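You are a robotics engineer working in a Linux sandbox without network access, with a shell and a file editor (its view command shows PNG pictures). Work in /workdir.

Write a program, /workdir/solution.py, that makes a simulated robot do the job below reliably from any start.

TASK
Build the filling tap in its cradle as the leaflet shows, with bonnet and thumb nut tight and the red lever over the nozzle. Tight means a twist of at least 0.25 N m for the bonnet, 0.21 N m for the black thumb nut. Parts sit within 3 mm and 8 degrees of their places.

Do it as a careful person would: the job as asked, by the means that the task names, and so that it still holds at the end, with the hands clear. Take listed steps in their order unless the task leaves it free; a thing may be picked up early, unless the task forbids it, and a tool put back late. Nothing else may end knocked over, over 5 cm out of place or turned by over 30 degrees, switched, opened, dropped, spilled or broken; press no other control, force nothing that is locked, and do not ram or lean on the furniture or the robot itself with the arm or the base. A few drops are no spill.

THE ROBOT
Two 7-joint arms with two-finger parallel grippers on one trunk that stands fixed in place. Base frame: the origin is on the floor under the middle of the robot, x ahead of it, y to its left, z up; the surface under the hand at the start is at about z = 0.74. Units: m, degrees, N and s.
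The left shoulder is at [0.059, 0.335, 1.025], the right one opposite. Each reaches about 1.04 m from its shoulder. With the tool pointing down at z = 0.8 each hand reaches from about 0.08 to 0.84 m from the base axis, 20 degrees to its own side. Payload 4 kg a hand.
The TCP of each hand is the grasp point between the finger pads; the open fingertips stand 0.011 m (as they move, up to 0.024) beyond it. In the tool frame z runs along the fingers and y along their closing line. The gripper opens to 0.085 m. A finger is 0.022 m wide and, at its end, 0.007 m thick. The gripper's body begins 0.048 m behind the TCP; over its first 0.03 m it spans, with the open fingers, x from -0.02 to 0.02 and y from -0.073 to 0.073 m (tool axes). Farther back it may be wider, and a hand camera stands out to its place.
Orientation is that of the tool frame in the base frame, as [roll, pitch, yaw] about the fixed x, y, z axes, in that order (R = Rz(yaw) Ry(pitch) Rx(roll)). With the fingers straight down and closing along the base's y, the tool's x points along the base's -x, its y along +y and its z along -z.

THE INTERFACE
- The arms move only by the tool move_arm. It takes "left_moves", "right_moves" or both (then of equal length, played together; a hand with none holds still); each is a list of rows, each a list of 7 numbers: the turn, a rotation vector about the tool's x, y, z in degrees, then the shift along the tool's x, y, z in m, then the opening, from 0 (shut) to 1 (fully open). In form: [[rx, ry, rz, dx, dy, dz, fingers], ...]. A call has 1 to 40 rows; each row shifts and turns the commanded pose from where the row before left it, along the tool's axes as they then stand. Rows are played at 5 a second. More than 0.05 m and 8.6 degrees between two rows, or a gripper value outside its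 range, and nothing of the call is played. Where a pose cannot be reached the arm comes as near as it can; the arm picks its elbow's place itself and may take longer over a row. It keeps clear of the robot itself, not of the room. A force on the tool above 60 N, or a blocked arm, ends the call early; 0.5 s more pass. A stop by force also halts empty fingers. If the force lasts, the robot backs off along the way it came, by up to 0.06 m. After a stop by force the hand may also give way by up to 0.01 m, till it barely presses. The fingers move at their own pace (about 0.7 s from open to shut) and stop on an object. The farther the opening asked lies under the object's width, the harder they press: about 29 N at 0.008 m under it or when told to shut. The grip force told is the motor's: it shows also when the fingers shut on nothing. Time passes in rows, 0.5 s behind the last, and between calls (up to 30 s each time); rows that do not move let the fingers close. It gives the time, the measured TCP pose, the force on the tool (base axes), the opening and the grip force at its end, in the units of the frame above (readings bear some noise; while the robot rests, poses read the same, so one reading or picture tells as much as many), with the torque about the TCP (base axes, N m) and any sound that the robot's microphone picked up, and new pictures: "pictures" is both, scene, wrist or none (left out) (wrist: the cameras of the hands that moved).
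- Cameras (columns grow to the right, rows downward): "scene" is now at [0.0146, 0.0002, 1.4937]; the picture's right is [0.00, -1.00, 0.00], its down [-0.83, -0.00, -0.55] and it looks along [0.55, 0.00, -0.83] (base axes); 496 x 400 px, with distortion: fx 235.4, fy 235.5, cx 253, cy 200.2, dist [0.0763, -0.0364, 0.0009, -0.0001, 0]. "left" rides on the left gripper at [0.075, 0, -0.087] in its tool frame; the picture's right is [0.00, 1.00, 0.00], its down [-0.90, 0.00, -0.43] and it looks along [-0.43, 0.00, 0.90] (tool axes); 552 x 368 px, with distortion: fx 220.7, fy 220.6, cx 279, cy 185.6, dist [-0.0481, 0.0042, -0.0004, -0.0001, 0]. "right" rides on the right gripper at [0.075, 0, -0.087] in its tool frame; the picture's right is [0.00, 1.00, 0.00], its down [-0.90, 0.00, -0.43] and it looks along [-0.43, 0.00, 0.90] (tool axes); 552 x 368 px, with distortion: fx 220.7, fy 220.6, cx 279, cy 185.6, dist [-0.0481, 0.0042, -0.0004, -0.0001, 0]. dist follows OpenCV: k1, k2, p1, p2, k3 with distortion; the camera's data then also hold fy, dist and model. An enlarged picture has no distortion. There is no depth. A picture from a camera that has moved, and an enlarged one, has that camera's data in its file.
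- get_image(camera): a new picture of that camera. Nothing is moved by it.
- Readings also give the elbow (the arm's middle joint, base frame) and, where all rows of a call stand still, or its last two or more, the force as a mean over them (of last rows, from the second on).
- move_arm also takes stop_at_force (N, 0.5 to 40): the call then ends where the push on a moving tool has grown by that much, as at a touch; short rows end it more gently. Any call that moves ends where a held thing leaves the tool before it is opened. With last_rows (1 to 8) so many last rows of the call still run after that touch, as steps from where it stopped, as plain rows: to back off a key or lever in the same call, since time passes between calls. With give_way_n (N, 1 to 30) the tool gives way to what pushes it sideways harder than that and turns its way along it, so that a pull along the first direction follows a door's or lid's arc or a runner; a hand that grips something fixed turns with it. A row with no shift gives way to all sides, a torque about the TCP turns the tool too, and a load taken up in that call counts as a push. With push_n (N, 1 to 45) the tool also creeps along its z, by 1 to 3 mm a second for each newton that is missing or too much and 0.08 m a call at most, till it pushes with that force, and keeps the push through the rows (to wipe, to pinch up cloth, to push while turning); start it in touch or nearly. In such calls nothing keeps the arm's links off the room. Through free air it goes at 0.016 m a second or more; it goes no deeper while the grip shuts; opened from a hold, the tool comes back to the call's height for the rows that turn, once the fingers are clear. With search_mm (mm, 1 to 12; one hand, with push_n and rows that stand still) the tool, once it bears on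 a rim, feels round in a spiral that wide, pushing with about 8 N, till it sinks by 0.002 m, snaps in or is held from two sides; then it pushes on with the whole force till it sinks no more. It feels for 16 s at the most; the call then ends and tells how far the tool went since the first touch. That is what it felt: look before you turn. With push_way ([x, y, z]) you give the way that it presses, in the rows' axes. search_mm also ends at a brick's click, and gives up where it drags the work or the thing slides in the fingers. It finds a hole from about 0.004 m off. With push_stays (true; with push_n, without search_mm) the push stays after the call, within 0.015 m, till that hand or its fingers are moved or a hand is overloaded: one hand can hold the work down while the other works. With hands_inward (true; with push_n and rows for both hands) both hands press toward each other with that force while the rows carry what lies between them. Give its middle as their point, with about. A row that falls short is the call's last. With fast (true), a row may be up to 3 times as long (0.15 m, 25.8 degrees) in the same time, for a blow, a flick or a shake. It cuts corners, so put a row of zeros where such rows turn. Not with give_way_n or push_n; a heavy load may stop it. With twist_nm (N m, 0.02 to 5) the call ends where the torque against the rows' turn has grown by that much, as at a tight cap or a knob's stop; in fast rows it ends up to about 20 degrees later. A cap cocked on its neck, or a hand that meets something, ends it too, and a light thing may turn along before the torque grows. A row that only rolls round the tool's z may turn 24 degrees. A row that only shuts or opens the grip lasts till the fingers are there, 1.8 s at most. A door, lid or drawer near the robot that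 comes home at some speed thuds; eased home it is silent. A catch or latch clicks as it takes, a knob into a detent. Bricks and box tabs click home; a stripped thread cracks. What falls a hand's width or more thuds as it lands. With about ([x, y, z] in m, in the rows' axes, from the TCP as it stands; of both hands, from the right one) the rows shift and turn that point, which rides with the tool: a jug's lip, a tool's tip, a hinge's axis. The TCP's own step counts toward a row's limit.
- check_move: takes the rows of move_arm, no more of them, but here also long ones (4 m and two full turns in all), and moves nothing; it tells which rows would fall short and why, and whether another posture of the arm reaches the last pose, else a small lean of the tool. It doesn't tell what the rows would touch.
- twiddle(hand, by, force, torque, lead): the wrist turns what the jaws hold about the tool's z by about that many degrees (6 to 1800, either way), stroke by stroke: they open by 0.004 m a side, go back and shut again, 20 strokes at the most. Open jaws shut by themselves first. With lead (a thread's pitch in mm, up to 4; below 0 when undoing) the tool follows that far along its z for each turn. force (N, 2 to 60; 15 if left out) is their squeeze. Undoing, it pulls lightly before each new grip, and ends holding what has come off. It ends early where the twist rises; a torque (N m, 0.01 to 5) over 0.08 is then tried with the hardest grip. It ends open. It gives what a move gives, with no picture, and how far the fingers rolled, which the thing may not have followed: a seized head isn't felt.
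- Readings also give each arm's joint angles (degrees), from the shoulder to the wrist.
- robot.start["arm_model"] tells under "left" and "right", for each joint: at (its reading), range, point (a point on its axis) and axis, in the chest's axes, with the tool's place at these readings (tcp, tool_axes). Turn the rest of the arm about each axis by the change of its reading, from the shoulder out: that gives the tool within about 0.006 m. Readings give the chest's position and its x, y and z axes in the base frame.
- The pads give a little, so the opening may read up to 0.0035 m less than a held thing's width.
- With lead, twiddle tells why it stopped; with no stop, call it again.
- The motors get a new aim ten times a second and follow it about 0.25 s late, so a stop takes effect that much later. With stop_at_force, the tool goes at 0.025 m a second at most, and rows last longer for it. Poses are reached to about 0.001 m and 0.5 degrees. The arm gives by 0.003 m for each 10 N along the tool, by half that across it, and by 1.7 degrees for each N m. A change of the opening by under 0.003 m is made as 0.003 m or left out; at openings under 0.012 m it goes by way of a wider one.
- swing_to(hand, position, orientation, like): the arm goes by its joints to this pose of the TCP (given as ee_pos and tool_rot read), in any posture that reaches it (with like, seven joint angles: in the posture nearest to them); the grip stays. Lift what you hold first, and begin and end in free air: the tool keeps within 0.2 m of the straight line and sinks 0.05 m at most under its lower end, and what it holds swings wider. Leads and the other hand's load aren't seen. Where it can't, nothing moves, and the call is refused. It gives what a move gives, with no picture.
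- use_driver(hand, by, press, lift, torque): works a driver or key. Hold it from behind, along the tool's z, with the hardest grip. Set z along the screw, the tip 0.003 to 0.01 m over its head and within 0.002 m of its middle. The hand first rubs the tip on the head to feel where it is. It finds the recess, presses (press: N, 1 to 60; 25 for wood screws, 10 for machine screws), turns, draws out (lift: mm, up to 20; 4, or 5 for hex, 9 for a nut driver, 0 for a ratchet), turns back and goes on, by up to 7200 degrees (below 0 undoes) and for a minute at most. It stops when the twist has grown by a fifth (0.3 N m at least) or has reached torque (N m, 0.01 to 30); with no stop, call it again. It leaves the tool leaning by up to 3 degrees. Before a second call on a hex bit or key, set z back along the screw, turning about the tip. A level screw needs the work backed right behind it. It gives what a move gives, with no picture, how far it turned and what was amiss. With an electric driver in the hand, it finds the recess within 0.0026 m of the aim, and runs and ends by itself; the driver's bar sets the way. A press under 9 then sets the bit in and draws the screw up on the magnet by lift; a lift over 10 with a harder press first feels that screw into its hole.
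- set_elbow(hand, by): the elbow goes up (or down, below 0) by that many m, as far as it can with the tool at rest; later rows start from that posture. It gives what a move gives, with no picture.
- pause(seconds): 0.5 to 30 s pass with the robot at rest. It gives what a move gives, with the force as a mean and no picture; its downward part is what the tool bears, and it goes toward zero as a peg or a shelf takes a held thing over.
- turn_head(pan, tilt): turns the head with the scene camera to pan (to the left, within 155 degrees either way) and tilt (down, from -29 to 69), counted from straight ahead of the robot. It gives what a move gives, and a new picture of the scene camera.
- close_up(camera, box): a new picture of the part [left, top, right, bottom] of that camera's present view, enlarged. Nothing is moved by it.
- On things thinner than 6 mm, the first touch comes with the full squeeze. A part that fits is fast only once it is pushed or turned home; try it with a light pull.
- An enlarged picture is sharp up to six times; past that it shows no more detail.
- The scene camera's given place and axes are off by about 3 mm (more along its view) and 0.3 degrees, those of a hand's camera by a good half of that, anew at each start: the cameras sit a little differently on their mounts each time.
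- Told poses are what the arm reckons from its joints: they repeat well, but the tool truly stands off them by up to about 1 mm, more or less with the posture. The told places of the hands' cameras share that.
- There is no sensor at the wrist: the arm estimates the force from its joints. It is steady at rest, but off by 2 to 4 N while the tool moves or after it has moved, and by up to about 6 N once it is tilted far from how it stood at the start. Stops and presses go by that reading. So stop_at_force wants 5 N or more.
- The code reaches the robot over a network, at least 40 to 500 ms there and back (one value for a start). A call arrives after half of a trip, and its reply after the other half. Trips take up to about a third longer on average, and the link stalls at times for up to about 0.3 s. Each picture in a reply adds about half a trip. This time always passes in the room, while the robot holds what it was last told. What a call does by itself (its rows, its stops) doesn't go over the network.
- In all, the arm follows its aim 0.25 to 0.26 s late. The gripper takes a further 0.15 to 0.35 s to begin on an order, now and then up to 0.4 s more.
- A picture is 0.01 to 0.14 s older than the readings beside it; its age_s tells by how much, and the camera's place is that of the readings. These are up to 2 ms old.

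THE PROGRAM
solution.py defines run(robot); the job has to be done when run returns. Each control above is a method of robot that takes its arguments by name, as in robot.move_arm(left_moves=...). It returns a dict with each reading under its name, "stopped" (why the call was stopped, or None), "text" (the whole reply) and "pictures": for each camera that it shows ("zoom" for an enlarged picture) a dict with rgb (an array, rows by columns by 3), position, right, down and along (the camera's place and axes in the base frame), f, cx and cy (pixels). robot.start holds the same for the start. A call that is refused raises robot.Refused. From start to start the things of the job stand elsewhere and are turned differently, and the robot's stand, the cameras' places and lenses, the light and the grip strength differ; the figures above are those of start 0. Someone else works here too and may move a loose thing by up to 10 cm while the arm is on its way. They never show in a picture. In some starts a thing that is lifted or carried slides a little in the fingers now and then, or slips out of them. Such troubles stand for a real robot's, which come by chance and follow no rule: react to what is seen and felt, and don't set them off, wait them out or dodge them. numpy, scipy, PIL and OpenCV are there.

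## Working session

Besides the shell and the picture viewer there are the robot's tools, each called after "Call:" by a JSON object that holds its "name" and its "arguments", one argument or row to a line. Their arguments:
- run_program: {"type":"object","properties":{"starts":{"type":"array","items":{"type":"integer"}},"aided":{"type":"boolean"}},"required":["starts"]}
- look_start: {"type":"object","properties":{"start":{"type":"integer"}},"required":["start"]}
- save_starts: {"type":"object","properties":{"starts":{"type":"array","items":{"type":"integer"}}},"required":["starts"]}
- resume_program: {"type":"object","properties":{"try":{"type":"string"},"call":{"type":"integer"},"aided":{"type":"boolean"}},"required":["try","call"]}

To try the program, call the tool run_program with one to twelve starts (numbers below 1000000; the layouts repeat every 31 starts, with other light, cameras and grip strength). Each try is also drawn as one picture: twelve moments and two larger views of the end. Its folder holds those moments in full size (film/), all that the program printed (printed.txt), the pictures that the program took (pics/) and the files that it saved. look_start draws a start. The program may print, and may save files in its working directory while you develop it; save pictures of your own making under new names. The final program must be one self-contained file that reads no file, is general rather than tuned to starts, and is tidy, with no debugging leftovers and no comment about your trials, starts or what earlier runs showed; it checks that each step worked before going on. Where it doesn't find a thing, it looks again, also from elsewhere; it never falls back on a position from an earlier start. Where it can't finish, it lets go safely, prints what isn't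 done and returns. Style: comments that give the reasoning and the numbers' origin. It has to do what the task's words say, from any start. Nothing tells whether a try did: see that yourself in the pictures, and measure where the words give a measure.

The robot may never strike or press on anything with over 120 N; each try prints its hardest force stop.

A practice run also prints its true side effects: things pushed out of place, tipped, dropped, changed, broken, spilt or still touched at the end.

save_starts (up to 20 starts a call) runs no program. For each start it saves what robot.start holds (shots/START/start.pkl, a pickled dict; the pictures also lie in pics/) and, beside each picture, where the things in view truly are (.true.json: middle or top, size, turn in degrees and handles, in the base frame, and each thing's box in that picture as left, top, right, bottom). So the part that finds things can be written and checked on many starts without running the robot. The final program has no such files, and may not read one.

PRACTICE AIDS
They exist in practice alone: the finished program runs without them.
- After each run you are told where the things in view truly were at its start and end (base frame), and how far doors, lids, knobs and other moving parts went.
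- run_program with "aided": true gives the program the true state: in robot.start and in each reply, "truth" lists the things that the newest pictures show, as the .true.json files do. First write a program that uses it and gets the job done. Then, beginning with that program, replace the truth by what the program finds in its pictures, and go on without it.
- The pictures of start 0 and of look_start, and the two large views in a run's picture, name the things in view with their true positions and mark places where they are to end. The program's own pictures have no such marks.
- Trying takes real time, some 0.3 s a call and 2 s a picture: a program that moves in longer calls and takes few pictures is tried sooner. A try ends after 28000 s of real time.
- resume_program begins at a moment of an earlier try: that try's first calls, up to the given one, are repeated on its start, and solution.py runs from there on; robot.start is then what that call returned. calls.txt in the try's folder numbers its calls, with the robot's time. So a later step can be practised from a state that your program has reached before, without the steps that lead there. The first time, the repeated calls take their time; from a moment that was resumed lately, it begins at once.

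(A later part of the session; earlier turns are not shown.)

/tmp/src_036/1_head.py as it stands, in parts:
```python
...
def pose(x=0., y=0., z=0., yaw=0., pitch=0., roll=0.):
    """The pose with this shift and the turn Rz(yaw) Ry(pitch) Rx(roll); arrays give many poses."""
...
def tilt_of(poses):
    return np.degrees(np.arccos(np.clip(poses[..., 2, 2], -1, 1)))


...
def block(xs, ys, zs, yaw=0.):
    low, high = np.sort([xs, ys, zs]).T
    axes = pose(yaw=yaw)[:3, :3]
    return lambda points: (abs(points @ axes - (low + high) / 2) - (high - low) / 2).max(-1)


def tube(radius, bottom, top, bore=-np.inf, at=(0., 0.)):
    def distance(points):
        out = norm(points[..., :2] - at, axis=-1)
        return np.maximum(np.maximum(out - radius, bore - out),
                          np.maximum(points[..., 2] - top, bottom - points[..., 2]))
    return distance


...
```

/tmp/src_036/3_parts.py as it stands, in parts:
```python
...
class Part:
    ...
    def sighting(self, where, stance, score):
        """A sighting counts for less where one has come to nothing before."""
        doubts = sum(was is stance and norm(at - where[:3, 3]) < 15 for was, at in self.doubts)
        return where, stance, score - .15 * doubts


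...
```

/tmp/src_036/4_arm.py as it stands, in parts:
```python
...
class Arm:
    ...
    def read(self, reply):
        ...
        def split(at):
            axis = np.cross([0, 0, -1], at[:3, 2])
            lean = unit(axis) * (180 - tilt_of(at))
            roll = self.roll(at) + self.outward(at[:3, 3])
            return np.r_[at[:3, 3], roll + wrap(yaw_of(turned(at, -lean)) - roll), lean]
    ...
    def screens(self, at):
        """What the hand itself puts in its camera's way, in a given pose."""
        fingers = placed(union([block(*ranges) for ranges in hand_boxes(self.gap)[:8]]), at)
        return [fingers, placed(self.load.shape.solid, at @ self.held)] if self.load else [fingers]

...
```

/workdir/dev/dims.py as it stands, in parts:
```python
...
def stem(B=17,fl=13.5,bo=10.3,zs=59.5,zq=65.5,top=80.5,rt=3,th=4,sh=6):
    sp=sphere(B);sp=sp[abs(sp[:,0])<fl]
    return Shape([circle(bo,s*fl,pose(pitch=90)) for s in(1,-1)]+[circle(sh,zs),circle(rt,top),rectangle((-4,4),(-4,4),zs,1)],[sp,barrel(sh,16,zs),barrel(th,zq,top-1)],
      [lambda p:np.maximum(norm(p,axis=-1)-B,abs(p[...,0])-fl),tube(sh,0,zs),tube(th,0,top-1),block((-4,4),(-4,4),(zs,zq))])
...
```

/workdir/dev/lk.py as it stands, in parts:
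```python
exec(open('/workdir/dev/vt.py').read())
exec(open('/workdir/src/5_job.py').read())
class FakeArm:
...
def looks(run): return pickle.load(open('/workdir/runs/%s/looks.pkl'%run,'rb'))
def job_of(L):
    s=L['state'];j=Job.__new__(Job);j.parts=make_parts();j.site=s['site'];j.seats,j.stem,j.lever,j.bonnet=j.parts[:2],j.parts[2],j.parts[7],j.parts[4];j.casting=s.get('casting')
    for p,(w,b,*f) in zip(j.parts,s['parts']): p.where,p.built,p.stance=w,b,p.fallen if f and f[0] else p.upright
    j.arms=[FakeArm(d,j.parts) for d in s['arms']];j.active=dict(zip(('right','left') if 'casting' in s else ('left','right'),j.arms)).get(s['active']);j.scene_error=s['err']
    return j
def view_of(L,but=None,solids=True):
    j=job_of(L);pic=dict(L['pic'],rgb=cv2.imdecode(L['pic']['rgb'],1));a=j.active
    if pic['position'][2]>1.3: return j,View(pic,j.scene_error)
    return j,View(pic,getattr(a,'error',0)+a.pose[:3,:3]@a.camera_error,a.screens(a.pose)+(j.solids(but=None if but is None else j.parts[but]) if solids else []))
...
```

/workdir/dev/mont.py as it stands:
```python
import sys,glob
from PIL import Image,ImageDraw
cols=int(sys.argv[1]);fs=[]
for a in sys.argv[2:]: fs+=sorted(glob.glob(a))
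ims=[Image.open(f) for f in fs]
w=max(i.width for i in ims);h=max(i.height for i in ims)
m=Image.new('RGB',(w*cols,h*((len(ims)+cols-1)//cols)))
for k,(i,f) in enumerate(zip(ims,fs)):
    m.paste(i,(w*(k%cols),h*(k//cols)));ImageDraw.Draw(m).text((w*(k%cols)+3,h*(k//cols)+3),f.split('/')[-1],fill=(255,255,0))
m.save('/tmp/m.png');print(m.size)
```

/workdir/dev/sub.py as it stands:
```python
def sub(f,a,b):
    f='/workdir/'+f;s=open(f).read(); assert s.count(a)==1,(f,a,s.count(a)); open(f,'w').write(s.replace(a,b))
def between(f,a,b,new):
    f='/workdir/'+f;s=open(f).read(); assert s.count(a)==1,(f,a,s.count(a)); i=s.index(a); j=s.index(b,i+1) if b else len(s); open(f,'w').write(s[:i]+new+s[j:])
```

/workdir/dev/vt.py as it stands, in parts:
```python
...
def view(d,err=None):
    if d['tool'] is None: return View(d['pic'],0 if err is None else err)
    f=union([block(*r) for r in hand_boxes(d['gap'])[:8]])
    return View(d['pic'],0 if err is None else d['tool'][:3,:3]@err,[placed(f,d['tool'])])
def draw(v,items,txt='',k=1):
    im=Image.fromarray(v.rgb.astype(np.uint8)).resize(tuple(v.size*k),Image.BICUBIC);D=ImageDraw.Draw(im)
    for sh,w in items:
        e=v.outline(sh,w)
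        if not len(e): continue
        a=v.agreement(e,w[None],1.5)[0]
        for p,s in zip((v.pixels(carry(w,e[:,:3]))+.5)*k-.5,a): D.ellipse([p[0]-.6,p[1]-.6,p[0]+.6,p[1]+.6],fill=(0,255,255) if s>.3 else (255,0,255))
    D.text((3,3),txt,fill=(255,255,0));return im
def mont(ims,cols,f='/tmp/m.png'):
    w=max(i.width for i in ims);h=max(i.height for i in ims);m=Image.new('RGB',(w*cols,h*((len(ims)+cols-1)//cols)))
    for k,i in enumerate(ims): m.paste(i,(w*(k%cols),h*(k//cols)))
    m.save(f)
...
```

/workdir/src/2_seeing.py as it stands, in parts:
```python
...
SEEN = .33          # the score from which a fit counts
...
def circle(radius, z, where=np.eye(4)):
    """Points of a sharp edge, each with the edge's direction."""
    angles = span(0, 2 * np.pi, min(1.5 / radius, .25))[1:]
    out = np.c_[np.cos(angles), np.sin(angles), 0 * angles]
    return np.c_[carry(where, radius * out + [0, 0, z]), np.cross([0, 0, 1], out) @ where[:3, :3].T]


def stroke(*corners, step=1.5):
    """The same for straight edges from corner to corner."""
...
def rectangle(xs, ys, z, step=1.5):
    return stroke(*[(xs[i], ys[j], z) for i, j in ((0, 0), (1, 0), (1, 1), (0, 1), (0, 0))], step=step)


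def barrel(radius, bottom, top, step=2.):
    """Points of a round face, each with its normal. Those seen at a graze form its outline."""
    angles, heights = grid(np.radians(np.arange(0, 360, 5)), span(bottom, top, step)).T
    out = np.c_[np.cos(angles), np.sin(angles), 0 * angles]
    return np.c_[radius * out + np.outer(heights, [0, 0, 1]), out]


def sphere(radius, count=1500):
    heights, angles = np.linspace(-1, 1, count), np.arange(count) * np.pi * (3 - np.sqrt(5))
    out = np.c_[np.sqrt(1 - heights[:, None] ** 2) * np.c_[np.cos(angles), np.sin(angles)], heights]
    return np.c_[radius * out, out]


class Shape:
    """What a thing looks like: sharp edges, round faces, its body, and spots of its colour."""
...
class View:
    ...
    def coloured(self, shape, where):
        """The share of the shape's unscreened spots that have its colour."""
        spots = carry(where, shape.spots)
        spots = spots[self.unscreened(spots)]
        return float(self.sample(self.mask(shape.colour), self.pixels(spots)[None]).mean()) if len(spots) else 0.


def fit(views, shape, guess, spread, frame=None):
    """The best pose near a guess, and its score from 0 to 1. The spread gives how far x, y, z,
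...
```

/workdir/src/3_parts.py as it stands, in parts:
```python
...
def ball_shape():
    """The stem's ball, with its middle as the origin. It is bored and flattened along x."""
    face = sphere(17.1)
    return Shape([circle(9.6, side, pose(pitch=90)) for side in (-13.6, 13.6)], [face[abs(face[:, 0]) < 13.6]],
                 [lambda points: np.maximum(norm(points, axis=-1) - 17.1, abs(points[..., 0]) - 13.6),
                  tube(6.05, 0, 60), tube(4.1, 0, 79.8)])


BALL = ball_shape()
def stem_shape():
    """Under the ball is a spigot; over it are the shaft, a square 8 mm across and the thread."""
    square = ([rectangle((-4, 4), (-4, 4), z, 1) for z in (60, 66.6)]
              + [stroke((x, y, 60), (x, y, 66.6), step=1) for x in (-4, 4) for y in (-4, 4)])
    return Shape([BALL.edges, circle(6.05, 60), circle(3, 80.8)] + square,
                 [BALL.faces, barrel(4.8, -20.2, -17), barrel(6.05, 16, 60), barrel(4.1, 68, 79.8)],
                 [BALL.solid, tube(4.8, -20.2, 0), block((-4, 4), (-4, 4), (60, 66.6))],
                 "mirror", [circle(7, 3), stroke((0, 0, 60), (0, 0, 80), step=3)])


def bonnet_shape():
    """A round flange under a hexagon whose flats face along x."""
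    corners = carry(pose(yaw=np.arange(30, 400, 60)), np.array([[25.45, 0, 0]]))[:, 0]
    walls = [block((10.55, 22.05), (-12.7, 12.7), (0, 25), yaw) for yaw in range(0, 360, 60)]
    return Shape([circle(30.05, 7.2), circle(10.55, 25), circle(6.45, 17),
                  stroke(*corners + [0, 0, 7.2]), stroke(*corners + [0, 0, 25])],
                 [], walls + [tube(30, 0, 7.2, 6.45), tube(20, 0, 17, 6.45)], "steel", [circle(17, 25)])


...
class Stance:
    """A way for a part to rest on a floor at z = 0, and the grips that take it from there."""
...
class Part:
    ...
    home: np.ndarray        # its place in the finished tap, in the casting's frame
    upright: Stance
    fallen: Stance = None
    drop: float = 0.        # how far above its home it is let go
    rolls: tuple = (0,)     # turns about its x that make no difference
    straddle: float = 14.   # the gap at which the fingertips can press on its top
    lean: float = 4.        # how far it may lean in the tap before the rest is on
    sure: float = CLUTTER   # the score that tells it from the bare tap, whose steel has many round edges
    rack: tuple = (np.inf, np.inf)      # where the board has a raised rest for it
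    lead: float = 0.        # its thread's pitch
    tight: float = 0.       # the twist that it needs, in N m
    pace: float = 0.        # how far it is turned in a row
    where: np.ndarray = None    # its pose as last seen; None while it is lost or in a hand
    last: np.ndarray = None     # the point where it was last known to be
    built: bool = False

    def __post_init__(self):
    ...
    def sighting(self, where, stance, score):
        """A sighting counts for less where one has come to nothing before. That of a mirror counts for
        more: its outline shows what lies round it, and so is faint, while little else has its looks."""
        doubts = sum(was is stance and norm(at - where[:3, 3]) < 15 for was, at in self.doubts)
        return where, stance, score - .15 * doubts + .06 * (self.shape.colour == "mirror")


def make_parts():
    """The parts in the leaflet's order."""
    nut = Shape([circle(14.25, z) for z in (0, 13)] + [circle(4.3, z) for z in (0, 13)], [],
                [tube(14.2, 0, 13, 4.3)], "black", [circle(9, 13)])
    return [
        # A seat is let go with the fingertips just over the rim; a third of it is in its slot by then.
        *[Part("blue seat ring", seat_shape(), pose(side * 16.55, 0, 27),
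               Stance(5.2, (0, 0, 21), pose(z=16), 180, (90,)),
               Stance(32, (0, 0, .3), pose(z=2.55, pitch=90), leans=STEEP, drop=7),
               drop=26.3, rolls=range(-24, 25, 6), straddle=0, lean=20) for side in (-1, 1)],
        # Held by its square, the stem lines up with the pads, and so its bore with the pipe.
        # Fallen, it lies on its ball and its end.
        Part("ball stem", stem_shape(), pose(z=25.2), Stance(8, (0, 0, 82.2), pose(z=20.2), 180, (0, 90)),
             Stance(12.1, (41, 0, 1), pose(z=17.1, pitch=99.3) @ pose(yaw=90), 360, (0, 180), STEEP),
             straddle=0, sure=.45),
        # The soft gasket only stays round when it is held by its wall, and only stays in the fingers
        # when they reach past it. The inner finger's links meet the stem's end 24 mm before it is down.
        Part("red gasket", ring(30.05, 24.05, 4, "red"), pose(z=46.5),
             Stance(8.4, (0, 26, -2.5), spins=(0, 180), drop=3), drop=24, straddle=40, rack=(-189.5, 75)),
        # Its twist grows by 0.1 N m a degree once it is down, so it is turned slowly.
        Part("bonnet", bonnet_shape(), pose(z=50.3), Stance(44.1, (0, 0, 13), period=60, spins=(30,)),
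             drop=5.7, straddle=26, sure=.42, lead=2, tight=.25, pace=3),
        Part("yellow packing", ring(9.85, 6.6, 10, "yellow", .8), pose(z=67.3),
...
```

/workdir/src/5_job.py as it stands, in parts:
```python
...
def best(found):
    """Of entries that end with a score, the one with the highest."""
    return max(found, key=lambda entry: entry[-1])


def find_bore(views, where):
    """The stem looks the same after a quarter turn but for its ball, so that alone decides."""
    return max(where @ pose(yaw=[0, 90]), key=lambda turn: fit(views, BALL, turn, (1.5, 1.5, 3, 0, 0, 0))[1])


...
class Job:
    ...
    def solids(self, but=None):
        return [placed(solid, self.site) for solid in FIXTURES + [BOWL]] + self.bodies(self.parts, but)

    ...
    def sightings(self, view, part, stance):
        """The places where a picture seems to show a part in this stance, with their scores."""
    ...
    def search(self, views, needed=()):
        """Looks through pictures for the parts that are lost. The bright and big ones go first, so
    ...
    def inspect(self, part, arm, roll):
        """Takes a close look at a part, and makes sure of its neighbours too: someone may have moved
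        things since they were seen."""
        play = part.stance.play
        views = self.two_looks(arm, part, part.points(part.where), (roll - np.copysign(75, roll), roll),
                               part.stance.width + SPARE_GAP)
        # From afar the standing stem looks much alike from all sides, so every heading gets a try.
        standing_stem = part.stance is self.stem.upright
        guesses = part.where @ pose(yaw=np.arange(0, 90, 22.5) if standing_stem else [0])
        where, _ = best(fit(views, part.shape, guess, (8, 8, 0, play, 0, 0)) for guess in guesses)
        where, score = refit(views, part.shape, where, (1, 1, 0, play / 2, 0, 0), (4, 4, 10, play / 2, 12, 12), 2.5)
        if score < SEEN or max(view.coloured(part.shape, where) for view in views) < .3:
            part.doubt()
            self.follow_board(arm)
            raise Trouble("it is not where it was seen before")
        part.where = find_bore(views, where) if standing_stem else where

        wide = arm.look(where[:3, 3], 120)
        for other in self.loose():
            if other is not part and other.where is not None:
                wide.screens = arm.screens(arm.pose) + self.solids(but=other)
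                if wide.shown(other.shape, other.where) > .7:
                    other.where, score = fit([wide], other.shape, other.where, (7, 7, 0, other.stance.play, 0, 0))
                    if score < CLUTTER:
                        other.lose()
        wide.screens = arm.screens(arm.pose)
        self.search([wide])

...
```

```bash
cd /workdir && cat > /tmp/a7.py <<'E'
exec(open('/workdir/dev/lk.py').read())
for f in sorted(glob.glob('/workdir/runs/03[156]*/looks.pkl')):
    run=f.split('/')[3];L=looks(run);out=[]
    for l in open('/workdir/runs/%s/dev_log.txt'%run):
        m=re.search(r'fit#\d+ ball stem ([\d.]+) \[(.*?)\] spread \((1, 1, 0|2, 2, 1).*pics \[(.*?)\]',l)
        if m:
            c=[]
            for k in m.group(4).split(','):
                j,v=view_of(L[int(k)],but=2);w=j.site@pose(*[float(x) for x in m.group(2).split()])
                c.append(v.coloured(j.stem.shape,w))
            out.append('%s%s %s %.2f/%.2f'%('I' if m.group(3)[0]=='1' else 'TAP','L' if tilt_of(w)>30 else '',m.group(1),*c))
    print(run,' | '.join(out))
E
python3 /tmp/a7.py
```

```text
031_start32 IL 0.32 0.50/0.44 | I 0.52 0.46/0.54 | TAP 0.53 1.00/1.00
031_start33 I 0.57 0.78/0.93 | TAP 0.61 1.00/1.00
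031_start34 I 0.49 0.47/0.53 | TAP 0.56 1.00/1.00
031_start35 I 0.49 0.90/0.72 | TAP 0.59 1.00/1.00
031_start36 I 0.52 0.39/0.54 | TAP 0.57 0.97/0.89
031_start38 I 0.54 0.73/0.64 | TAP 0.49 1.00/0.82
031_start41 I 0.61 0.86/0.60 | TAP 0.56 0.99/1.00
031_start46 I 0.50 0.44/0.53 | TAP 0.59 0.92/0.97
035_start38 I 0.47 0.51/0.62 | TAP 0.50 1.00/0.98
035_start39 I 0.57 0.59/0.89 | I 0.50 0.75/0.91 | TAP 0.57 0.99/1.00
035_start42 I 0.56 0.69/0.74 | TAP 0.58 1.00/0.94
035_start43 I 0.51 0.89/0.63 | TAP 0.56 1.00/1.00
035_start44 I 0.57 0.56/0.56 | TAP 0.60 0.94/0.96
035_start45 I 0.55 0.92/0.67 | TAP 0.52 1.00/0.89
035_start47 I 0.53 0.78/0.56 | TAP 0.56 1.00/1.00
035_start48 I 0.50 0.92/0.66 | TAP 0.53 1.00/0.88
036_start63 IL 0.30 0.43/0.44 | I 0.53 0.61/0.76 | TAP 0.55 1.00/1.00
036_start69 IL 0.24 0.41/0.00 | I 0.43 0.69/0.58 | I 0.49 0.62/0.53 | I 0.44 0.61/0.45 | TAP 0.52 1.00/0.81
036_start71 I 0.58 0.69/0.52 | TAP 0.50 1.00/1.00
036_start73 I 0.49 0.44/0.42 | TAP 0.56 1.00/0.97
036_start75 I 0.49 0.56/0.89 | TAP 0.57 0.93/1.00
036_start78 I 0.56 0.86/0.49 | TAP 0.59 1.00/1.00
036_start79 I 0.53 0.90/0.77 | TAP 0.58 0.94/1.00
036_start80 I 0.05 0.00/0.00 | IL 0.26 0.00/0.00 | IL 0.30 0.00/0.25 | IL 0.47 0.42/0.36 | I 0.04 0.00/0.00 | IL 0.26 0.00/0.00 | IL 0.11 0.00/0.00 | I 0.09 0.36/0.41
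036_start81 I 0.52 0.62/0.50 | TAP 0.54 0.96/0.89
036_start82 I 0.51 0.40/0.65 | TAP 0.53 0.94/0.95
```

```bash
cd /workdir && cat runs/036_start80/printed.txt | head -20; grep -h "ball stem.*spread (4, 4, 10\|ball stem.*spread (1, 1, 0" runs/031_start32/dev_log.txt runs/036_start63/dev_log.txt runs/036_start80/dev_log.txt| cut -c1-150; grep -n "fit_part\|TROUBLE\|set_aside" runs/036_start80/dev_log.txt | cut -c1-150
```

```text
The blue seat ring: it slipped out of the fingers.
The ball stem: it is not where it was seen before.
The ball stem: it is not where it was seen before.
The ball stem: it is not where it was seen before.
The ball stem: it slipped out of the fingers.
The ball stem: it is not where it was seen before.
The ball stem: it is not where it was seen before.
The ball stem: it is not where it was seen before.
The ball stem: it is not where it was seen before.
The tap is not finished: the ball stem is not as it should be. Parts that are not in it: ball stem, red gasket, bonnet, yellow packing, brown collar, red lever, washer, black thumb nut.
calls 377 sim 2095.9 real 3418 built 2
  92  312.5   474       fit#34 ball stem 0.32 [-305.64 -151.22    7.1   -88.08    0.     99.3 ] spread (1, 1, 0, 6.0, 0, 0) pics [35, 36]
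  92  312.5   475       fit#35 ball stem 0.36 [-304.82 -153.47   -1.57  -90.19   -9.68   92.78] spread (4, 4, 10, 6.0, 12, 12) pics [35, 36]
 109  351.7   505     fit#44 ball stem 0.52 [ 186.13  -31.48   20.2  -142.62    0.      0.  ] spread (1, 1, 0, 6.0, 0, 0) pics [39, 40]
 109  351.7   506     fit#45 ball stem 0.56 [ 185.8   -31.71   21.31 -137.95   -0.47   -0.05] spread (4, 4, 10, 6.0, 12, 12) pics [39, 40]
  82  219.9   510       fit#37 ball stem 0.30 [-307.82 -145.92    7.1   -89.33    0.     99.3 ] spread (1, 1, 0, 6.0, 0, 0) pics [31, 32]
  82  219.9   511       fit#38 ball stem 0.34 [-307.56 -147.97   -0.65  -91.48   -8.94   92.5 ] spread (4, 4, 10, 6.0, 12, 12) pics [31, 32]
  99  257.8   566     fit#47 ball stem 0.53 [ 185.11  -30.28   20.2  -137.74    0.      0.  ] spread (1, 1, 0, 6.0, 0, 0) pics [35, 36]
  99  257.8   567     fit#48 ball stem 0.58 [ 185.01  -30.27   21.13 -137.79   -0.13   -0.06] spread (4, 4, 10, 6.0, 12, 12) pics [35, 36]
  95  264.8   568     fit#39 ball stem 0.05 [ 83.06 130.98  10.2   82.88   0.     0.  ] spread (1, 1, 0, 6.0, 0, 0) pics [35, 36]
  95  264.8   569     fit#40 ball stem 0.13 [ 80.83 134.3   20.16  84.03  -4.35   1.74] spread (4, 4, 10, 6.0, 12, 12) pics [35, 36]
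 130  491.9   924       fit#69 ball stem 0.26 [ 125.83 -100.34   17.1    85.26    0.     99.3 ] spread (1, 1, 0, 6.0, 0, 0) pics [54, 55]
 130  491.9   925       fit#70 ball stem 0.27 [129.91 -99.17  26.81  87.18   6.78 108.74] spread (4, 4, 10, 6.0, 12, 12) pics [54, 55]
 140  526.4   965       fit#75 ball stem 0.30 [145.56 -96.5   17.1   88.25   0.    99.3 ] spread (1, 1, 0, 6.0, 0, 0) pics [60, 61]
 140  526.4   966       fit#76 ball stem 0.31 [144.67 -97.74   9.    89.76   9.16  89.17] spread (4, 4, 10, 6.0, 12, 12) pics [60, 61]
 175  772.9  1381       fit#105 ball stem 0.47 [-308.55  -95.7     7.1   -90.32    0.     99.3 ] spread (1, 1, 0, 6.0, 0, 0) pics [80, 81]
 175  772.9  1381       fit#106 ball stem 0.53 [-308.48  -95.83    6.42  -89.87   -0.03  101.39] spread (4, 4, 10, 6.0, 12, 12) pics [80, 81]
 226 1125.7  1917     fit#135 ball stem 0.04 [213.22 134.67  10.2   92.01   0.     0.  ] spread (1, 1, 0, 6.0, 0, 0) pics [103, 104]
 226 1125.7  1917     fit#136 ball stem 0.08 [209.8  133.93  16.22 103.06   4.2   12.26] spread (4, 4, 10, 6.0, 12, 12) pics [103, 104]
 256 1323.5  2215       fit#165 ball stem 0.26 [201.94 -99.53  17.1  -85.14   0.    99.3 ] spread (1, 1, 0, 6.0, 0, 0) pics [121, 122]
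 256 1323.5  2215       fit#166 ball stem 0.33 [ 197.93 -102.86   12.09  -84.89    4.11  105.02] spread (4, 4, 10, 6.0, 12, 12) pics [121, 122]
 314 1707.3  2830       fit#195 ball stem 0.11 [241.53 138.82   7.1  -94.51   0.    99.3 ] spread (1, 1, 0, 6.0, 0, 0) pics [153, 154]
 314 1707.3  2830       fit#196 ball stem 0.14 [237.9  139.52  11.36 -96.92 -10.96 106.23] spread (4, 4, 10, 6.0, 12, 12) pics [153, 154]
 372 2084.6  3409     fit#228 ball stem 0.09 [23.84 20.98 71.76 80.31  4.38 -5.37] spread (1, 1, 0, 6.0, 0, 0) pics [185, 186]
 372 2084.6  3410     fit#229 ball stem 0.22 [23.22 18.03 68.83 92.26 15.2   2.36] spread (4, 4, 10, 6.0, 12, 12) pics [185, 186]
41:  36  144.3   397  > fit_part [blue seat ring]
81:  57  189.0   459  > fit_part [blue seat ring]
99:  66  208.6   486    TROUBLE bring it slipped out of the fingers
100:  66  208.6   486   TROUBLE insert it slipped out of the fingers
101:  66  208.6   486  TROUBLE fit_part it slipped out of the fingers
103:  67  210.0   487  > fit_part [blue seat ring]
145:  91  253.7   554  > fit_part [ball stem]
165:  99  275.0   579    TROUBLE inspect it is not where it was seen before
166:  99  275.0   579   TROUBLE fetch it is not where it was seen before
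167:  99  275.0   579  TROUBLE fit_part it is not where it was seen before
168:  99  275.0   579  > fit_part [ball stem]
214: 125  467.3   909    > set_aside [ball stem]
231: 134  497.6   930      TROUBLE inspect it is not where it was seen before
232: 134  497.6   930     TROUBLE fetch it is not where it was seen before
233: 134  497.6   930    TROUBLE set_aside it is not where it was seen before
234: 134  497.6   930   TROUBLE make_room it is not where it was seen before
235: 134  497.6   930  TROUBLE fit_part it is not where it was seen before
236: 134  497.6   930  > fit_part [ball stem]
240: 136  502.6   950    > set_aside [ball stem]
256: 144  532.3   972      TROUBLE inspect it is not where it was seen before
257: 144  532.3   972     TROUBLE fetch it is not where it was seen before
258: 144  532.3   972    TROUBLE set_aside it is not where it was seen before
259: 144  532.3   972   TROUBLE make_room it is not where it was seen before
260: 144  532.3   972  TROUBLE fit_part it is not where it was seen before
261: 144  532.3   972  > fit_part [ball stem]
308: 171  748.8  1366    > set_aside [ball stem]
324: 180  789.1  1394     TROUBLE bring it slipped out of the fingers
325: 180  789.1  1394    TROUBLE set_aside it slipped out of the fingers
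326: 180  789.1  1394   TROUBLE make_room it slipped out of the fingers
327: 180  789.1  1394  TROUBLE fit_part it slipped out of the fingers
329: 181  790.7  1396  > fit_part [ball stem]
408: 230 1134.7  1924    TROUBLE inspect it is not where it was seen before
409: 230 1134.7  1924   TROUBLE fetch it is not where it was seen before
410: 230 1134.7  1924  TROUBLE fit_part it is not where it was seen before
411: 230 1134.7  1924  > fit_part [ball stem]
453: 252 1303.1  2203    > set_aside [ball stem]
469: 260 1329.1  2220      TROUBLE inspect it is not where it was seen before
470: 260 1329.1  2220     TROUBLE fetch it is not where it was seen before
471: 260 1329.1  2220    TROUBLE set_aside it is not where it was seen before
472: 260 1329.1  2220   TROUBLE make_room it is not where it was seen before
473: 260 1329.1  2220  TROUBLE fit_part it is not where it was seen before
474: 260 1329.1  2220  > fit_part [ball stem]
538: 310 1666.7  2810    > set_aside [ball stem]
540: 310 1666.7  2810      TROUBLE plan no hand can get at it
555: 318 1714.2  2836      TROUBLE inspect it is not where it was seen before
556: 318 1714.2  2836     TROUBLE fetch it is not where it was seen before
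557: 318 1714.2  2836    TROUBLE set_aside it is not where it was seen before
558: 318 1714.2  2836   TROUBLE make_room it is not where it was seen before
559: 318 1714.2  2836  TROUBLE fit_part it is not where it was seen before
560: 318 1714.2  2836  > fit_part [ball stem]
642: 376 2093.2  3417    TROUBLE inspect it is not where it was seen before
643: 376 2093.2  3417   TROUBLE fetch it is not where it was seen before
644: 376 2093.2  3417  TROUBLE fit_part it is not where it was seen before
```

```bash
cd /workdir && ls runs/036_start80 | grep -v "^f[0-9]" ; sed -n 308,335p runs/036_start80/dev_log.txt | cut -c1-230; python3 dev/mont.py 2 runs/031_start32/f034_*.jpg runs/036_start63/f037_*.jpg
```

```text
calls.txt
dev_log.txt
film
film.png
looks.pkl
pics
printed.txt
solution.py
states.pkl
 171  748.8  1366    > set_aside [ball stem]
 171  748.8  1366     > fetch [ball stem]
 171  748.8  1366      < plan [left, [[-354.64  -95.17   17.17  179.9    35.    180.  ], [-12.48  90.    64.67  -0.   -64.3  180.  ]], 0.14]
 171  748.8  1366      > inspect [ball stem, left, 35.96]
 172  769.3  1377       . move_arm l 6 {} tcp [-344.59 -108.68  146.43] h 60.0 lean 0.3 gap 19.9 F [ 0.4  0.2 -0.1] Mz 0.14 J [-14  29  -5  99   3  53  37]  
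 174  772.9  1380       . move_arm l 11 {} tcp [-326.89 -106.    147.03] h 134.8 lean 0.1 gap 19.9 F [ 1.1  1.1 -2.2] Mz 0.02 J [  1  28  14 100  -8  53 -29]  
 175  772.9  1380       fit#104 ball stem 0.47 [-308.52  -95.71    7.1   -90.34    0.     99.3 ] spread (8, 8, 0, 12, 0, 0) pics [80, 81]
 175  772.9  1381       fit#105 ball stem 0.47 [-308.55  -95.7     7.1   -90.32    0.     99.3 ] spread (1, 1, 0, 6.0, 0, 0) pics [80, 81]
 175  772.9  1381       fit#106 ball stem 0.53 [-308.48  -95.83    6.42  -89.87   -0.03  101.39] spread (4, 4, 10, 6.0, 12, 12) pics [80, 81]
 176  772.9  1383      < plan [left, [[-354.16  -95.92   15.15 -179.85   32.09 -179.96], [-12.58  90.    63.25  -0.   -69.3  180.  ]], 0.18]
 177  778.5  1386      . move_arm l 11 {} tcp [-354.28  -96.27  148.73] h -180.0 lean 32.1 gap 19.9 F [-0.5  0.4 -0.7] Mz 0.05 J [-21  40  14  88 -36  76 -41]  
 178  784.9  1390      . move_arm l 28 {'stop_at_force': 10.0} tcp [-352.78  -96.17   16.73] h -180.0 lean 32.1 gap 19.9 F [0.8 0.2 2.7] Mz 0.05 J [-23  52  11  92 -41  62 -31]  
 179  786.5  1391      . move_arm l 2 {} tcp [-353.08  -96.47   16.83] h -180.0 lean 32.2 gap 12.1 F [1.4 0.4 4.5] Mz -0.17 J [-23  53  11  92 -41  62 -31]  
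 179  786.5  1391     > bring [left]
 179  786.5  1391      < plan [left, [[-14.12  90.    81.93  -0.   -69.3  180.  ], [-14.12  90.    61.93  -0.   -69.3  180.  ]], 0.03]
 180  789.1  1394      . move_arm l 11 {} tcp [-353.18  -96.17  146.53] h -180.0 lean 32.0 gap 0.0 F [ 1.   0.8 -2.2] Mz -0.38 J [-21  40  13  88 -36  76 -41] STOP row 10 (left hand): the held thing left the tool;   heard: thud
 180  789.1  1394     TROUBLE bring it slipped out of the fingers
 180  789.1  1394    TROUBLE set_aside it slipped out of the fingers
 180  789.1  1394   TROUBLE make_room it slipped out of the fingers
 180  789.1  1394  TROUBLE fit_part it slipped out of the fingers
 181  790.7  1396  . move_arm l 2 {} tcp [-353.08  -96.17  146.63] h -180.0 lean 32.1 gap 8.2 F [ 0.3  0.6 -1.3] Mz -0.24 J [-21  40  13  88 -36  76 -41]  
 181  790.7  1396  > fit_part [ball stem]
 182  794.7  1399    . move_arm l 16 {} tcp [-307.19 -111.12  189.73] h 95.2 lean 0.2 gap 85.0 F [ 0.9  1.3 -1.9] Mz -0.12 J [-3 24  3 97 -1 59  1]  
 183  794.7  1415      found 14s stem None FALLEN;
 183  794.7  1415    > search_tap [ball stem]
 184  812.2  1425     . move_arm l 12 {} tcp [  5.82  -3.45 146.33] h 12.3 lean 0.0 gap 85.0 F [ 0.4  0.7 -0.2] Mz -0.02 J [ 19  50 -17  60  14  72  43]  
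 186  816.4  1428     . move_arm l 14 {} tcp [ 26.01 -13.87 147.63] h 112.6 lean 0.3 gap 85.0 F [ 1.3  2.2 -0.2] Mz -0.09 J [ 31  48   6  61  -5  71 -48]  
 187  816.4  1438     fit#107 ball stem 0.31 [ 69.9    6.89  71.2  124.37  -5.75   6.65] spread (4, 4, 5, 12, 12, 12) pics [84, 85]
(1104, 744)
```

View /tmp/m.png

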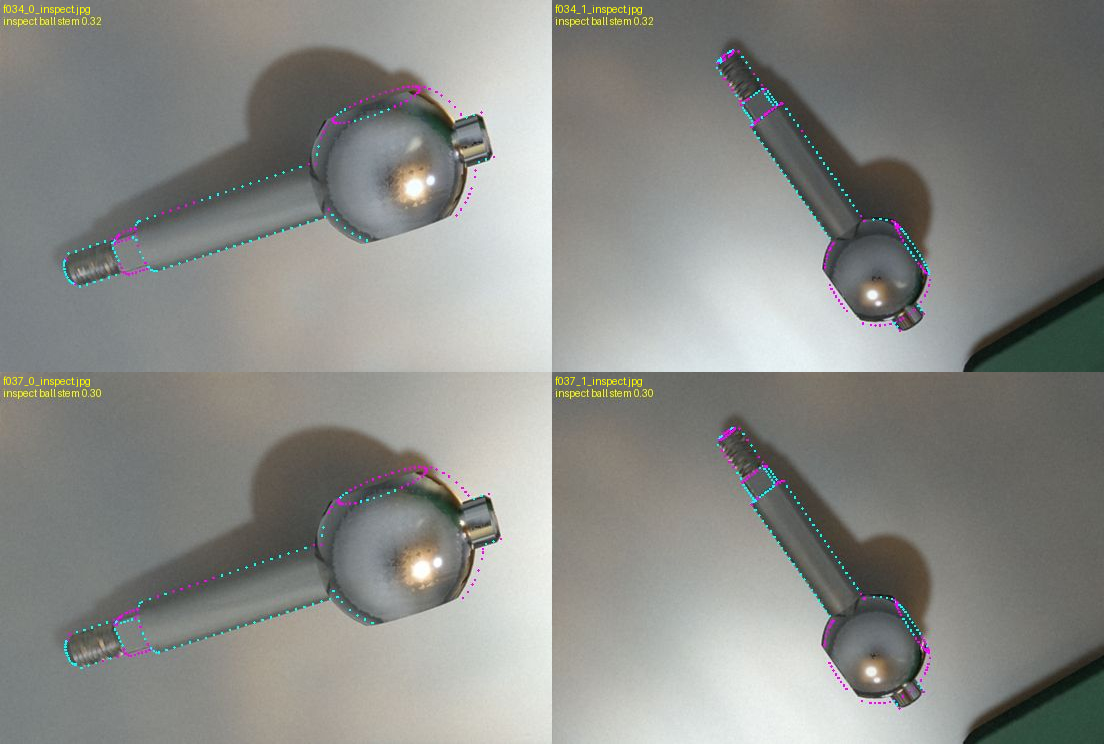

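```bash
cd /workdir && cat > /tmp/a8.py <<'E'
exec(open('/workdir/dev/lk.py').read())
face=sphere(17.1)
ROUND=Shape([circle(6.05,60),circle(3,80.8),circle(4.8,-20.2)],[face,barrel(4.8,-20.2,-17),barrel(6.05,16,60),barrel(4.1,68,79.8)],
   [lambda p:norm(p,axis=-1)-17.1,tube(6.05,0,60),tube(4.1,0,79.8),tube(4.8,-20.2,0)],'mirror',[circle(7,3),stroke((0,0,60),(0,0,80),step=3)])
ims=[]
for run,ks,g in (('031_start32',(35,36),(-305.6,-151.2,7.1,-88,0,99.3)),('036_start63',(31,32),(-307.8,-145.9,7.1,-89.3,0,99.3)),('036_start80',(80,81),(-308.5,-95.7,7.1,-90.3,0,99.3))):
    L=looks(run);vs=[view_of(L[k],but=2)[1] for k in ks];j=job_of(L[ks[0]]);w0=j.site@pose(*g)
    for nm,sh in ('round',ROUND),('full',j.stem.shape):
        gs=w0@pose(yaw=np.arange(0,180,22.5) if nm=='full' else [0])
        w,s=best(fit(vs,sh,x,(8,8,0,12,0,0)) for x in gs)
        w2,s2=fit(vs,sh,w,(4,4,10,6,12,12))
        print(run,nm,round(s,2),(inv(j.site)@w)[:3,3],round(s2,2),(inv(j.site)@w2)[:3,3],(inv(j.site)@w2)[2,:3])
        if nm=='round': ims.append(draw(vs[0],[(sh,w)]))
L=looks('036_start80')
for k in 82,83: print(k,L[k]['tag'],L[k]['call']);ims.append(draw(view_of(L[k])[1],[]))
mont(ims,3)
E
python3 /tmp/a8.py
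```

```text
031_start32 round 0.35 [-305.68 -151.29    7.1 ] 0.35 [-305.3  -151.83    4.59] [-0.16  0.98 -0.13]
031_start32 full 0.32 [-305.63 -151.21    7.1 ] 0.36 [-304.81 -153.33   -1.13] [ 0.17  0.98 -0.05]
036_start63 round 0.32 [-307.81 -145.95    7.1 ] 0.35 [-307.58 -146.35    5.13] [ 0.11  0.98 -0.14]
036_start63 full 0.3 [-307.83 -145.92    7.1 ] 0.38 [-307.54 -146.99    1.86] [ 0.13  0.99 -0.1 ]
036_start80 round 0.37 [-306.8   -95.77    7.1 ] 0.38 [-306.72  -95.88    6.22] [-0.07  0.99 -0.15]
036_start80 full 0.47 [-308.57  -95.71    7.1 ] 0.53 [-308.49  -95.84    6.45] [-0.    0.98 -0.2 ]
82 inspect 176
83 survey 183
```

View /tmp/m.png

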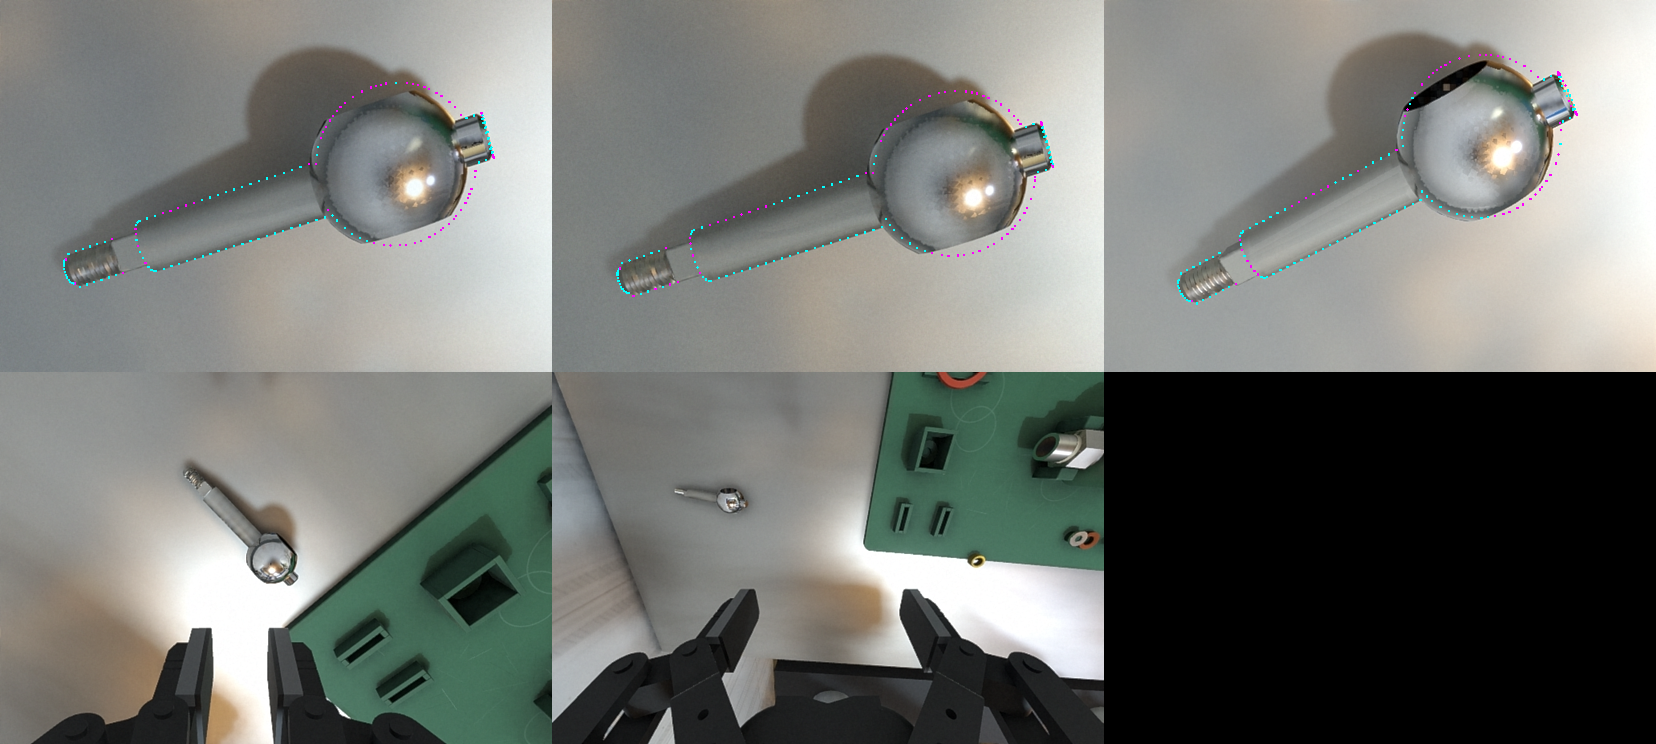

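```bash
cd /workdir && cat > /tmp/a9.py <<'E'
exec(open('/workdir/dev/lk.py').read())
from multiprocessing import Pool
S=make_parts()[2].shape
sq=([rectangle((-4, 4), (-4, 4), z, 1) for z in (60, 66.6)]+[stroke((x, y, 60), (x, y, 66.6), step=1) for x in (-4, 4) for y in (-4, 4)])
TOP=Shape([circle(6.05,60),circle(3,80.8)]+sq,[barrel(6.05,30,60),barrel(4.1,68,79.8)],[S.solid])
def ball(r,h,b):
    f=sphere(r,6000);return Shape([circle(b,s,pose(pitch=90)) for s in(-h,h)],[f[abs(f[:,0])<h]],[lambda p:np.maximum(norm(p,axis=-1)-r,abs(p[...,0])-h),tube(6.05,0,60),tube(4.1,0,79.8)])
def one(run):
    L=looks(run);out=[]
    for l in open('/workdir/runs/%s/dev_log.txt'%run):
        m=re.search(r'fit#\d+ ball stem ([\d.]+) \[(.*?)\] spread \((1, 1, 0|2, 2, 1).*pics \[(.*?)\]',l)
        if m and float(m.group(1))>.29:
            ks=[int(k) for k in m.group(4).split(',')];vs=[view_of(L[k],but=2)[1] for k in ks];j=job_of(L[ks[0]]);w=j.site@pose(*[float(x) for x in m.group(2).split()])
            if run=='036_start80' and float(m.group(1))<.4: continue
            ly=tilt_of(w)>30
            if not ly: w=find_bore(vs,w)
            t,st=fit(vs,TOP,w,(2,2,3,0,0,0) if not ly else (3,3,0,2,0,0));b,sb=fit(vs,BALL,w,(2,2,3,8,0,0) if not ly else (3,3,2,0,0,0))
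            out.append('%s top %.1f (%.2f) ball %.1f (%.2f) d %.1f'%('LY' if ly else 'I' if m.group(3)[0]=='1' else 'TAP',(inv(j.site)@t)[2,3],st,(inv(j.site)@b)[2,3],sb,(inv(t)@b)[2,3]))
    return run+' '+' | '.join(out)
runs=[f.split('/')[3] for f in sorted(glob.glob('/workdir/runs/03[16]*/looks.pkl'))]
with Pool(2) as p: print('\n'.join(p.map(one,runs,1)))
E
OMP_NUM_THREADS=1 python3 /tmp/a9.py
```

```text
031_start32 LY top 7.1 (0.37) ball 7.1 (0.26) d 1.8 | I top 20.6 (0.56) ball 22.2 (0.54) d 1.6 | TAP top 26.2 (0.51) ball 27.8 (0.41) d 1.6
031_start33 I top 21.0 (0.60) ball 22.1 (0.60) d 1.1 | TAP top 26.2 (0.60) ball 27.4 (0.55) d 1.2
031_start34 I top 21.8 (0.60) ball 23.1 (0.63) d 1.3 | TAP top 25.8 (0.53) ball 27.1 (0.46) d 1.3
031_start35 I top 21.5 (0.57) ball 23.2 (0.57) d 1.7 | TAP top 26.1 (0.56) ball 26.8 (0.53) d 0.7
031_start36 I top 21.1 (0.62) ball 22.6 (0.63) d 1.4 | TAP top 26.0 (0.57) ball 27.6 (0.50) d 1.6
031_start38 I top 20.4 (0.56) ball 21.5 (0.43) d 1.1 | TAP top 26.1 (0.46) ball 27.1 (0.43) d 1.1
031_start41 I top 20.4 (0.61) ball 21.8 (0.50) d 1.5 | TAP top 25.4 (0.54) ball 27.3 (0.45) d 1.9
031_start46 I top 21.3 (0.64) ball 23.2 (0.59) d 1.9 | TAP top 25.8 (0.58) ball 26.2 (0.48) d 0.4
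036_start63 LY top 7.1 (0.37) ball 5.6 (0.25) d 2.1 | I top 20.9 (0.59) ball 22.0 (0.55) d 1.2 | TAP top 25.9 (0.53) ball 26.9 (0.43) d 1.0
036_start69 I top 21.5 (0.55) ball 23.2 (0.48) d 1.7 | I top 20.9 (0.52) ball 21.9 (0.45) d 1.0 | I top 21.4 (0.53) ball 23.2 (0.46) d 1.8 | TAP top 25.9 (0.50) ball 26.5 (0.49) d 0.6
036_start71 I top 20.3 (0.61) ball 22.1 (0.57) d 1.8 | TAP top 27.3 (0.52) ball 27.5 (0.44) d 0.2
036_start73 I top 21.7 (0.58) ball 22.5 (0.55) d 0.9 | TAP top 26.2 (0.55) ball 26.1 (0.42) d -0.1
036_start75 I top 21.8 (0.57) ball 23.2 (0.59) d 1.4 | TAP top 25.7 (0.54) ball 26.7 (0.55) d 1.1
036_start78 I top 20.7 (0.63) ball 22.9 (0.55) d 2.3 | TAP top 25.3 (0.58) ball 27.3 (0.53) d 2.0
036_start79 I top 21.1 (0.57) ball 22.6 (0.59) d 1.4 | TAP top 26.6 (0.59) ball 25.6 (0.44) d -1.0
036_start80 LY top 7.1 (0.48) ball 6.5 (0.65) d 1.8
036_start81 I top 20.9 (0.59) ball 22.2 (0.55) d 1.3 | TAP top 26.4 (0.54) ball 27.3 (0.48) d 0.9
036_start82 I top 21.4 (0.59) ball 23.1 (0.55) d 1.7 | TAP top 25.9 (0.53) ball 27.1 (0.40) d 1.2
```

```bash
cd /workdir && cat > /tmp/e2.py <<'E'
exec(open('/workdir/dev/sub.py').read())
f='src/3_parts.py'
sub(f,'tube(6.05, 0, 60), tube(4.1, 0, 79.8)])','tube(6.05, 0, 58.5), tube(4.1, 0, 78.3)])')
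between(f,'    square = ([rectangle((-4, 4), (-4, 4), z, 1) for z in (60','\n\ndef bonnet_shape','''    square = ([rectangle((-4, 4), (-4, 4), z, 1) for z in (58.5, 65.1)]
              + [stroke((x, y, 58.5), (x, y, 65.1), step=1) for x in (-4, 4) for y in (-4, 4)])
    return Shape([BALL.edges, circle(6.05, 58.5), circle(3, 79.3)] + square,
                 [BALL.faces, barrel(4.8, -22.2, -17), barrel(6.05, 16, 58.5), barrel(4.1, 66.5, 78.3)],
                 [BALL.solid, tube(4.8, -22.2, 0), block((-4, 4), (-4, 4), (58.5, 65.1))],
                 "mirror", [circle(7, 3), stroke((0, 0, 58), (0, 0, 78), step=3)])
''')
sub(f,'pose(z=25.2), Stance(8, (0, 0, 82.2), pose(z=20.2), 180','pose(z=27.2), Stance(8, (0, 0, 82.2), pose(z=22.2), 180')
sub(f,'Stance(12.1, (41, 0, 1), pose(z=17.1, pitch=99.3)','Stance(12.1, (39.5, 0, 1), pose(z=17.1, pitch=99.5)')
sub(f,'''             straddle=0, sure=.45),''','''             straddle=0, sure=.45, faint=.06),''')
sub(f,'''        # Fallen, it lies on its ball and its end.
''','''        # Fallen, it lies on its ball and its end. Its outline mirrors what lies round it.
''')
sub(f,'''    rack: tuple =''','''    faint: float = 0.       # what is added to its scores for an outline that is hard to see
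    rack: tuple =''')
between(f,'        """A sighting counts for less where','\n\ndef make_parts','''        """A sighting counts for less where one has come to nothing before."""
        doubts = sum(was is stance and norm(at - where[:3, 3]) < 15 for was, at in self.doubts)
        return where, stance, score + self.faint - .15 * doubts
''')
sub('src/5_job.py','if score < SEEN or max(view.coloured','if score + part.faint < SEEN or max(view.coloured')
E
cat dev/sub.py; python3 /tmp/e2.py && ./mk.sh dev/spy.py && sed -n '/^def stem_shape/,/^def bonnet/p;/def sighting(/,/^def make_parts/p' src/3_parts.py
cat > /tmp/a10.py <<'E'
exec(open('/workdir/dev/lk.py').read())
from multiprocessing import Pool
def one(it):
    run,k=it;l=looks(run)[k];j,v=view_of(l,but=2);j.stem.where=None;v.screens=(j.active.screens(j.active.pose) if l['pic']['position'][2]<1.3 else [])+j.solids();p=j.stem;out=[]
    for stance in p.upright,p.fallen:
        c=[(round(s,2),np.round((inv(j.site)@w)[:2,3]).astype(int).tolist()) for w,_,s in j.sightings(v,p,stance)]
        out.append(max(c,default=None))
    return (k,l['tag'],'s' if l['pic']['position'][2]>1.3 else 'h',*out)
L=looks('036_start80');its=[('036_start80',k) for k in range(83,103) if L[k]['tag']=='survey']
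with Pool(2) as p:
    for r in p.map(one,its,1): print(*r)
for run,ks,g in (('031_start32',(35,36),(-305.6,-151.2,7.1,-88,0,99.5)),('036_start63',(31,32),(-307.8,-145.9,7.1,-89.3,0,99.5)),('036_start80',(80,81),(-308.5,-95.7,7.1,-90.3,0,99.5))):
    L=looks(run);vs=[view_of(L[k],but=2)[1] for k in ks];j=job_of(L[ks[0]]);w0=j.site@pose(*g)
    w,s=fit(vs,j.stem.shape,w0,(8,8,0,12,0,0));w2,s2=fit(vs,j.stem.shape,w,(4,4,10,6,12,12));print(run,round(s,2),round(s2,2),(inv(j.site)@w2)[:3,3],[round(v.coloured(j.stem.shape,w),2) for v in vs])
E
OMP_NUM_THREADS=1 python3 /tmp/a10.py
```

```text
def sub(f,a,b):
    f='/workdir/'+f;s=open(f).read(); assert s.count(a)==1,(f,a,s.count(a)); open(f,'w').write(s.replace(a,b))
def between(f,a,b,new):
    f='/workdir/'+f;s=open(f).read(); assert s.count(a)==1,(f,a,s.count(a)); i=s.index(a); j=s.index(b,i+1) if b else len(s); open(f,'w').write(s[:i]+new+s[j:])
1783 solution.py
def stem_shape():
    """Under the ball is a spigot; over it are the shaft, a square 8 mm across and the thread."""
    square = ([rectangle((-4, 4), (-4, 4), z, 1) for z in (58.5, 65.1)]
              + [stroke((x, y, 58.5), (x, y, 65.1), step=1) for x in (-4, 4) for y in (-4, 4)])
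    return Shape([BALL.edges, circle(6.05, 58.5), circle(3, 79.3)] + square,
                 [BALL.faces, barrel(4.8, -22.2, -17), barrel(6.05, 16, 58.5), barrel(4.1, 66.5, 78.3)],
                 [BALL.solid, tube(4.8, -22.2, 0), block((-4, 4), (-4, 4), (58.5, 65.1))],
                 "mirror", [circle(7, 3), stroke((0, 0, 58), (0, 0, 78), step=3)])


def bonnet_shape():
    def sighting(self, where, stance, score):
        """A sighting counts for less where one has come to nothing before."""
        doubts = sum(was is stance and norm(at - where[:3, 3]) < 15 for was, at in self.doubts)
        return where, stance, score + self.faint - .15 * doubts


def make_parts():
83 survey h (np.float64(0.28), [-436, -78]) (np.float64(0.41), [-438, -91])
86 survey s None None
87 survey s None None
88 survey s None None
89 survey s None (np.float64(0.43), [-438, -94])
90 survey s None None
91 survey s None None
92 survey s None None
93 survey h None None
94 survey h None None
95 survey h None None
96 survey h (np.float64(0.23), [4, 5]) None
97 survey h None (np.float64(0.36), [-439, -91])
98 survey h None None
99 survey h None None
100 survey h None None
101 survey h None None
102 survey h None None
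031_start32 0.37 0.46 [-307.35 -151.09    6.87] [0.41, 0.29]
036_start63 0.35 0.42 [-309.18 -146.38    4.36] [0.38, 0.32]
036_start80 0.56 0.57 [-308.44  -95.83    6.37] [0.42, 0.37]
```

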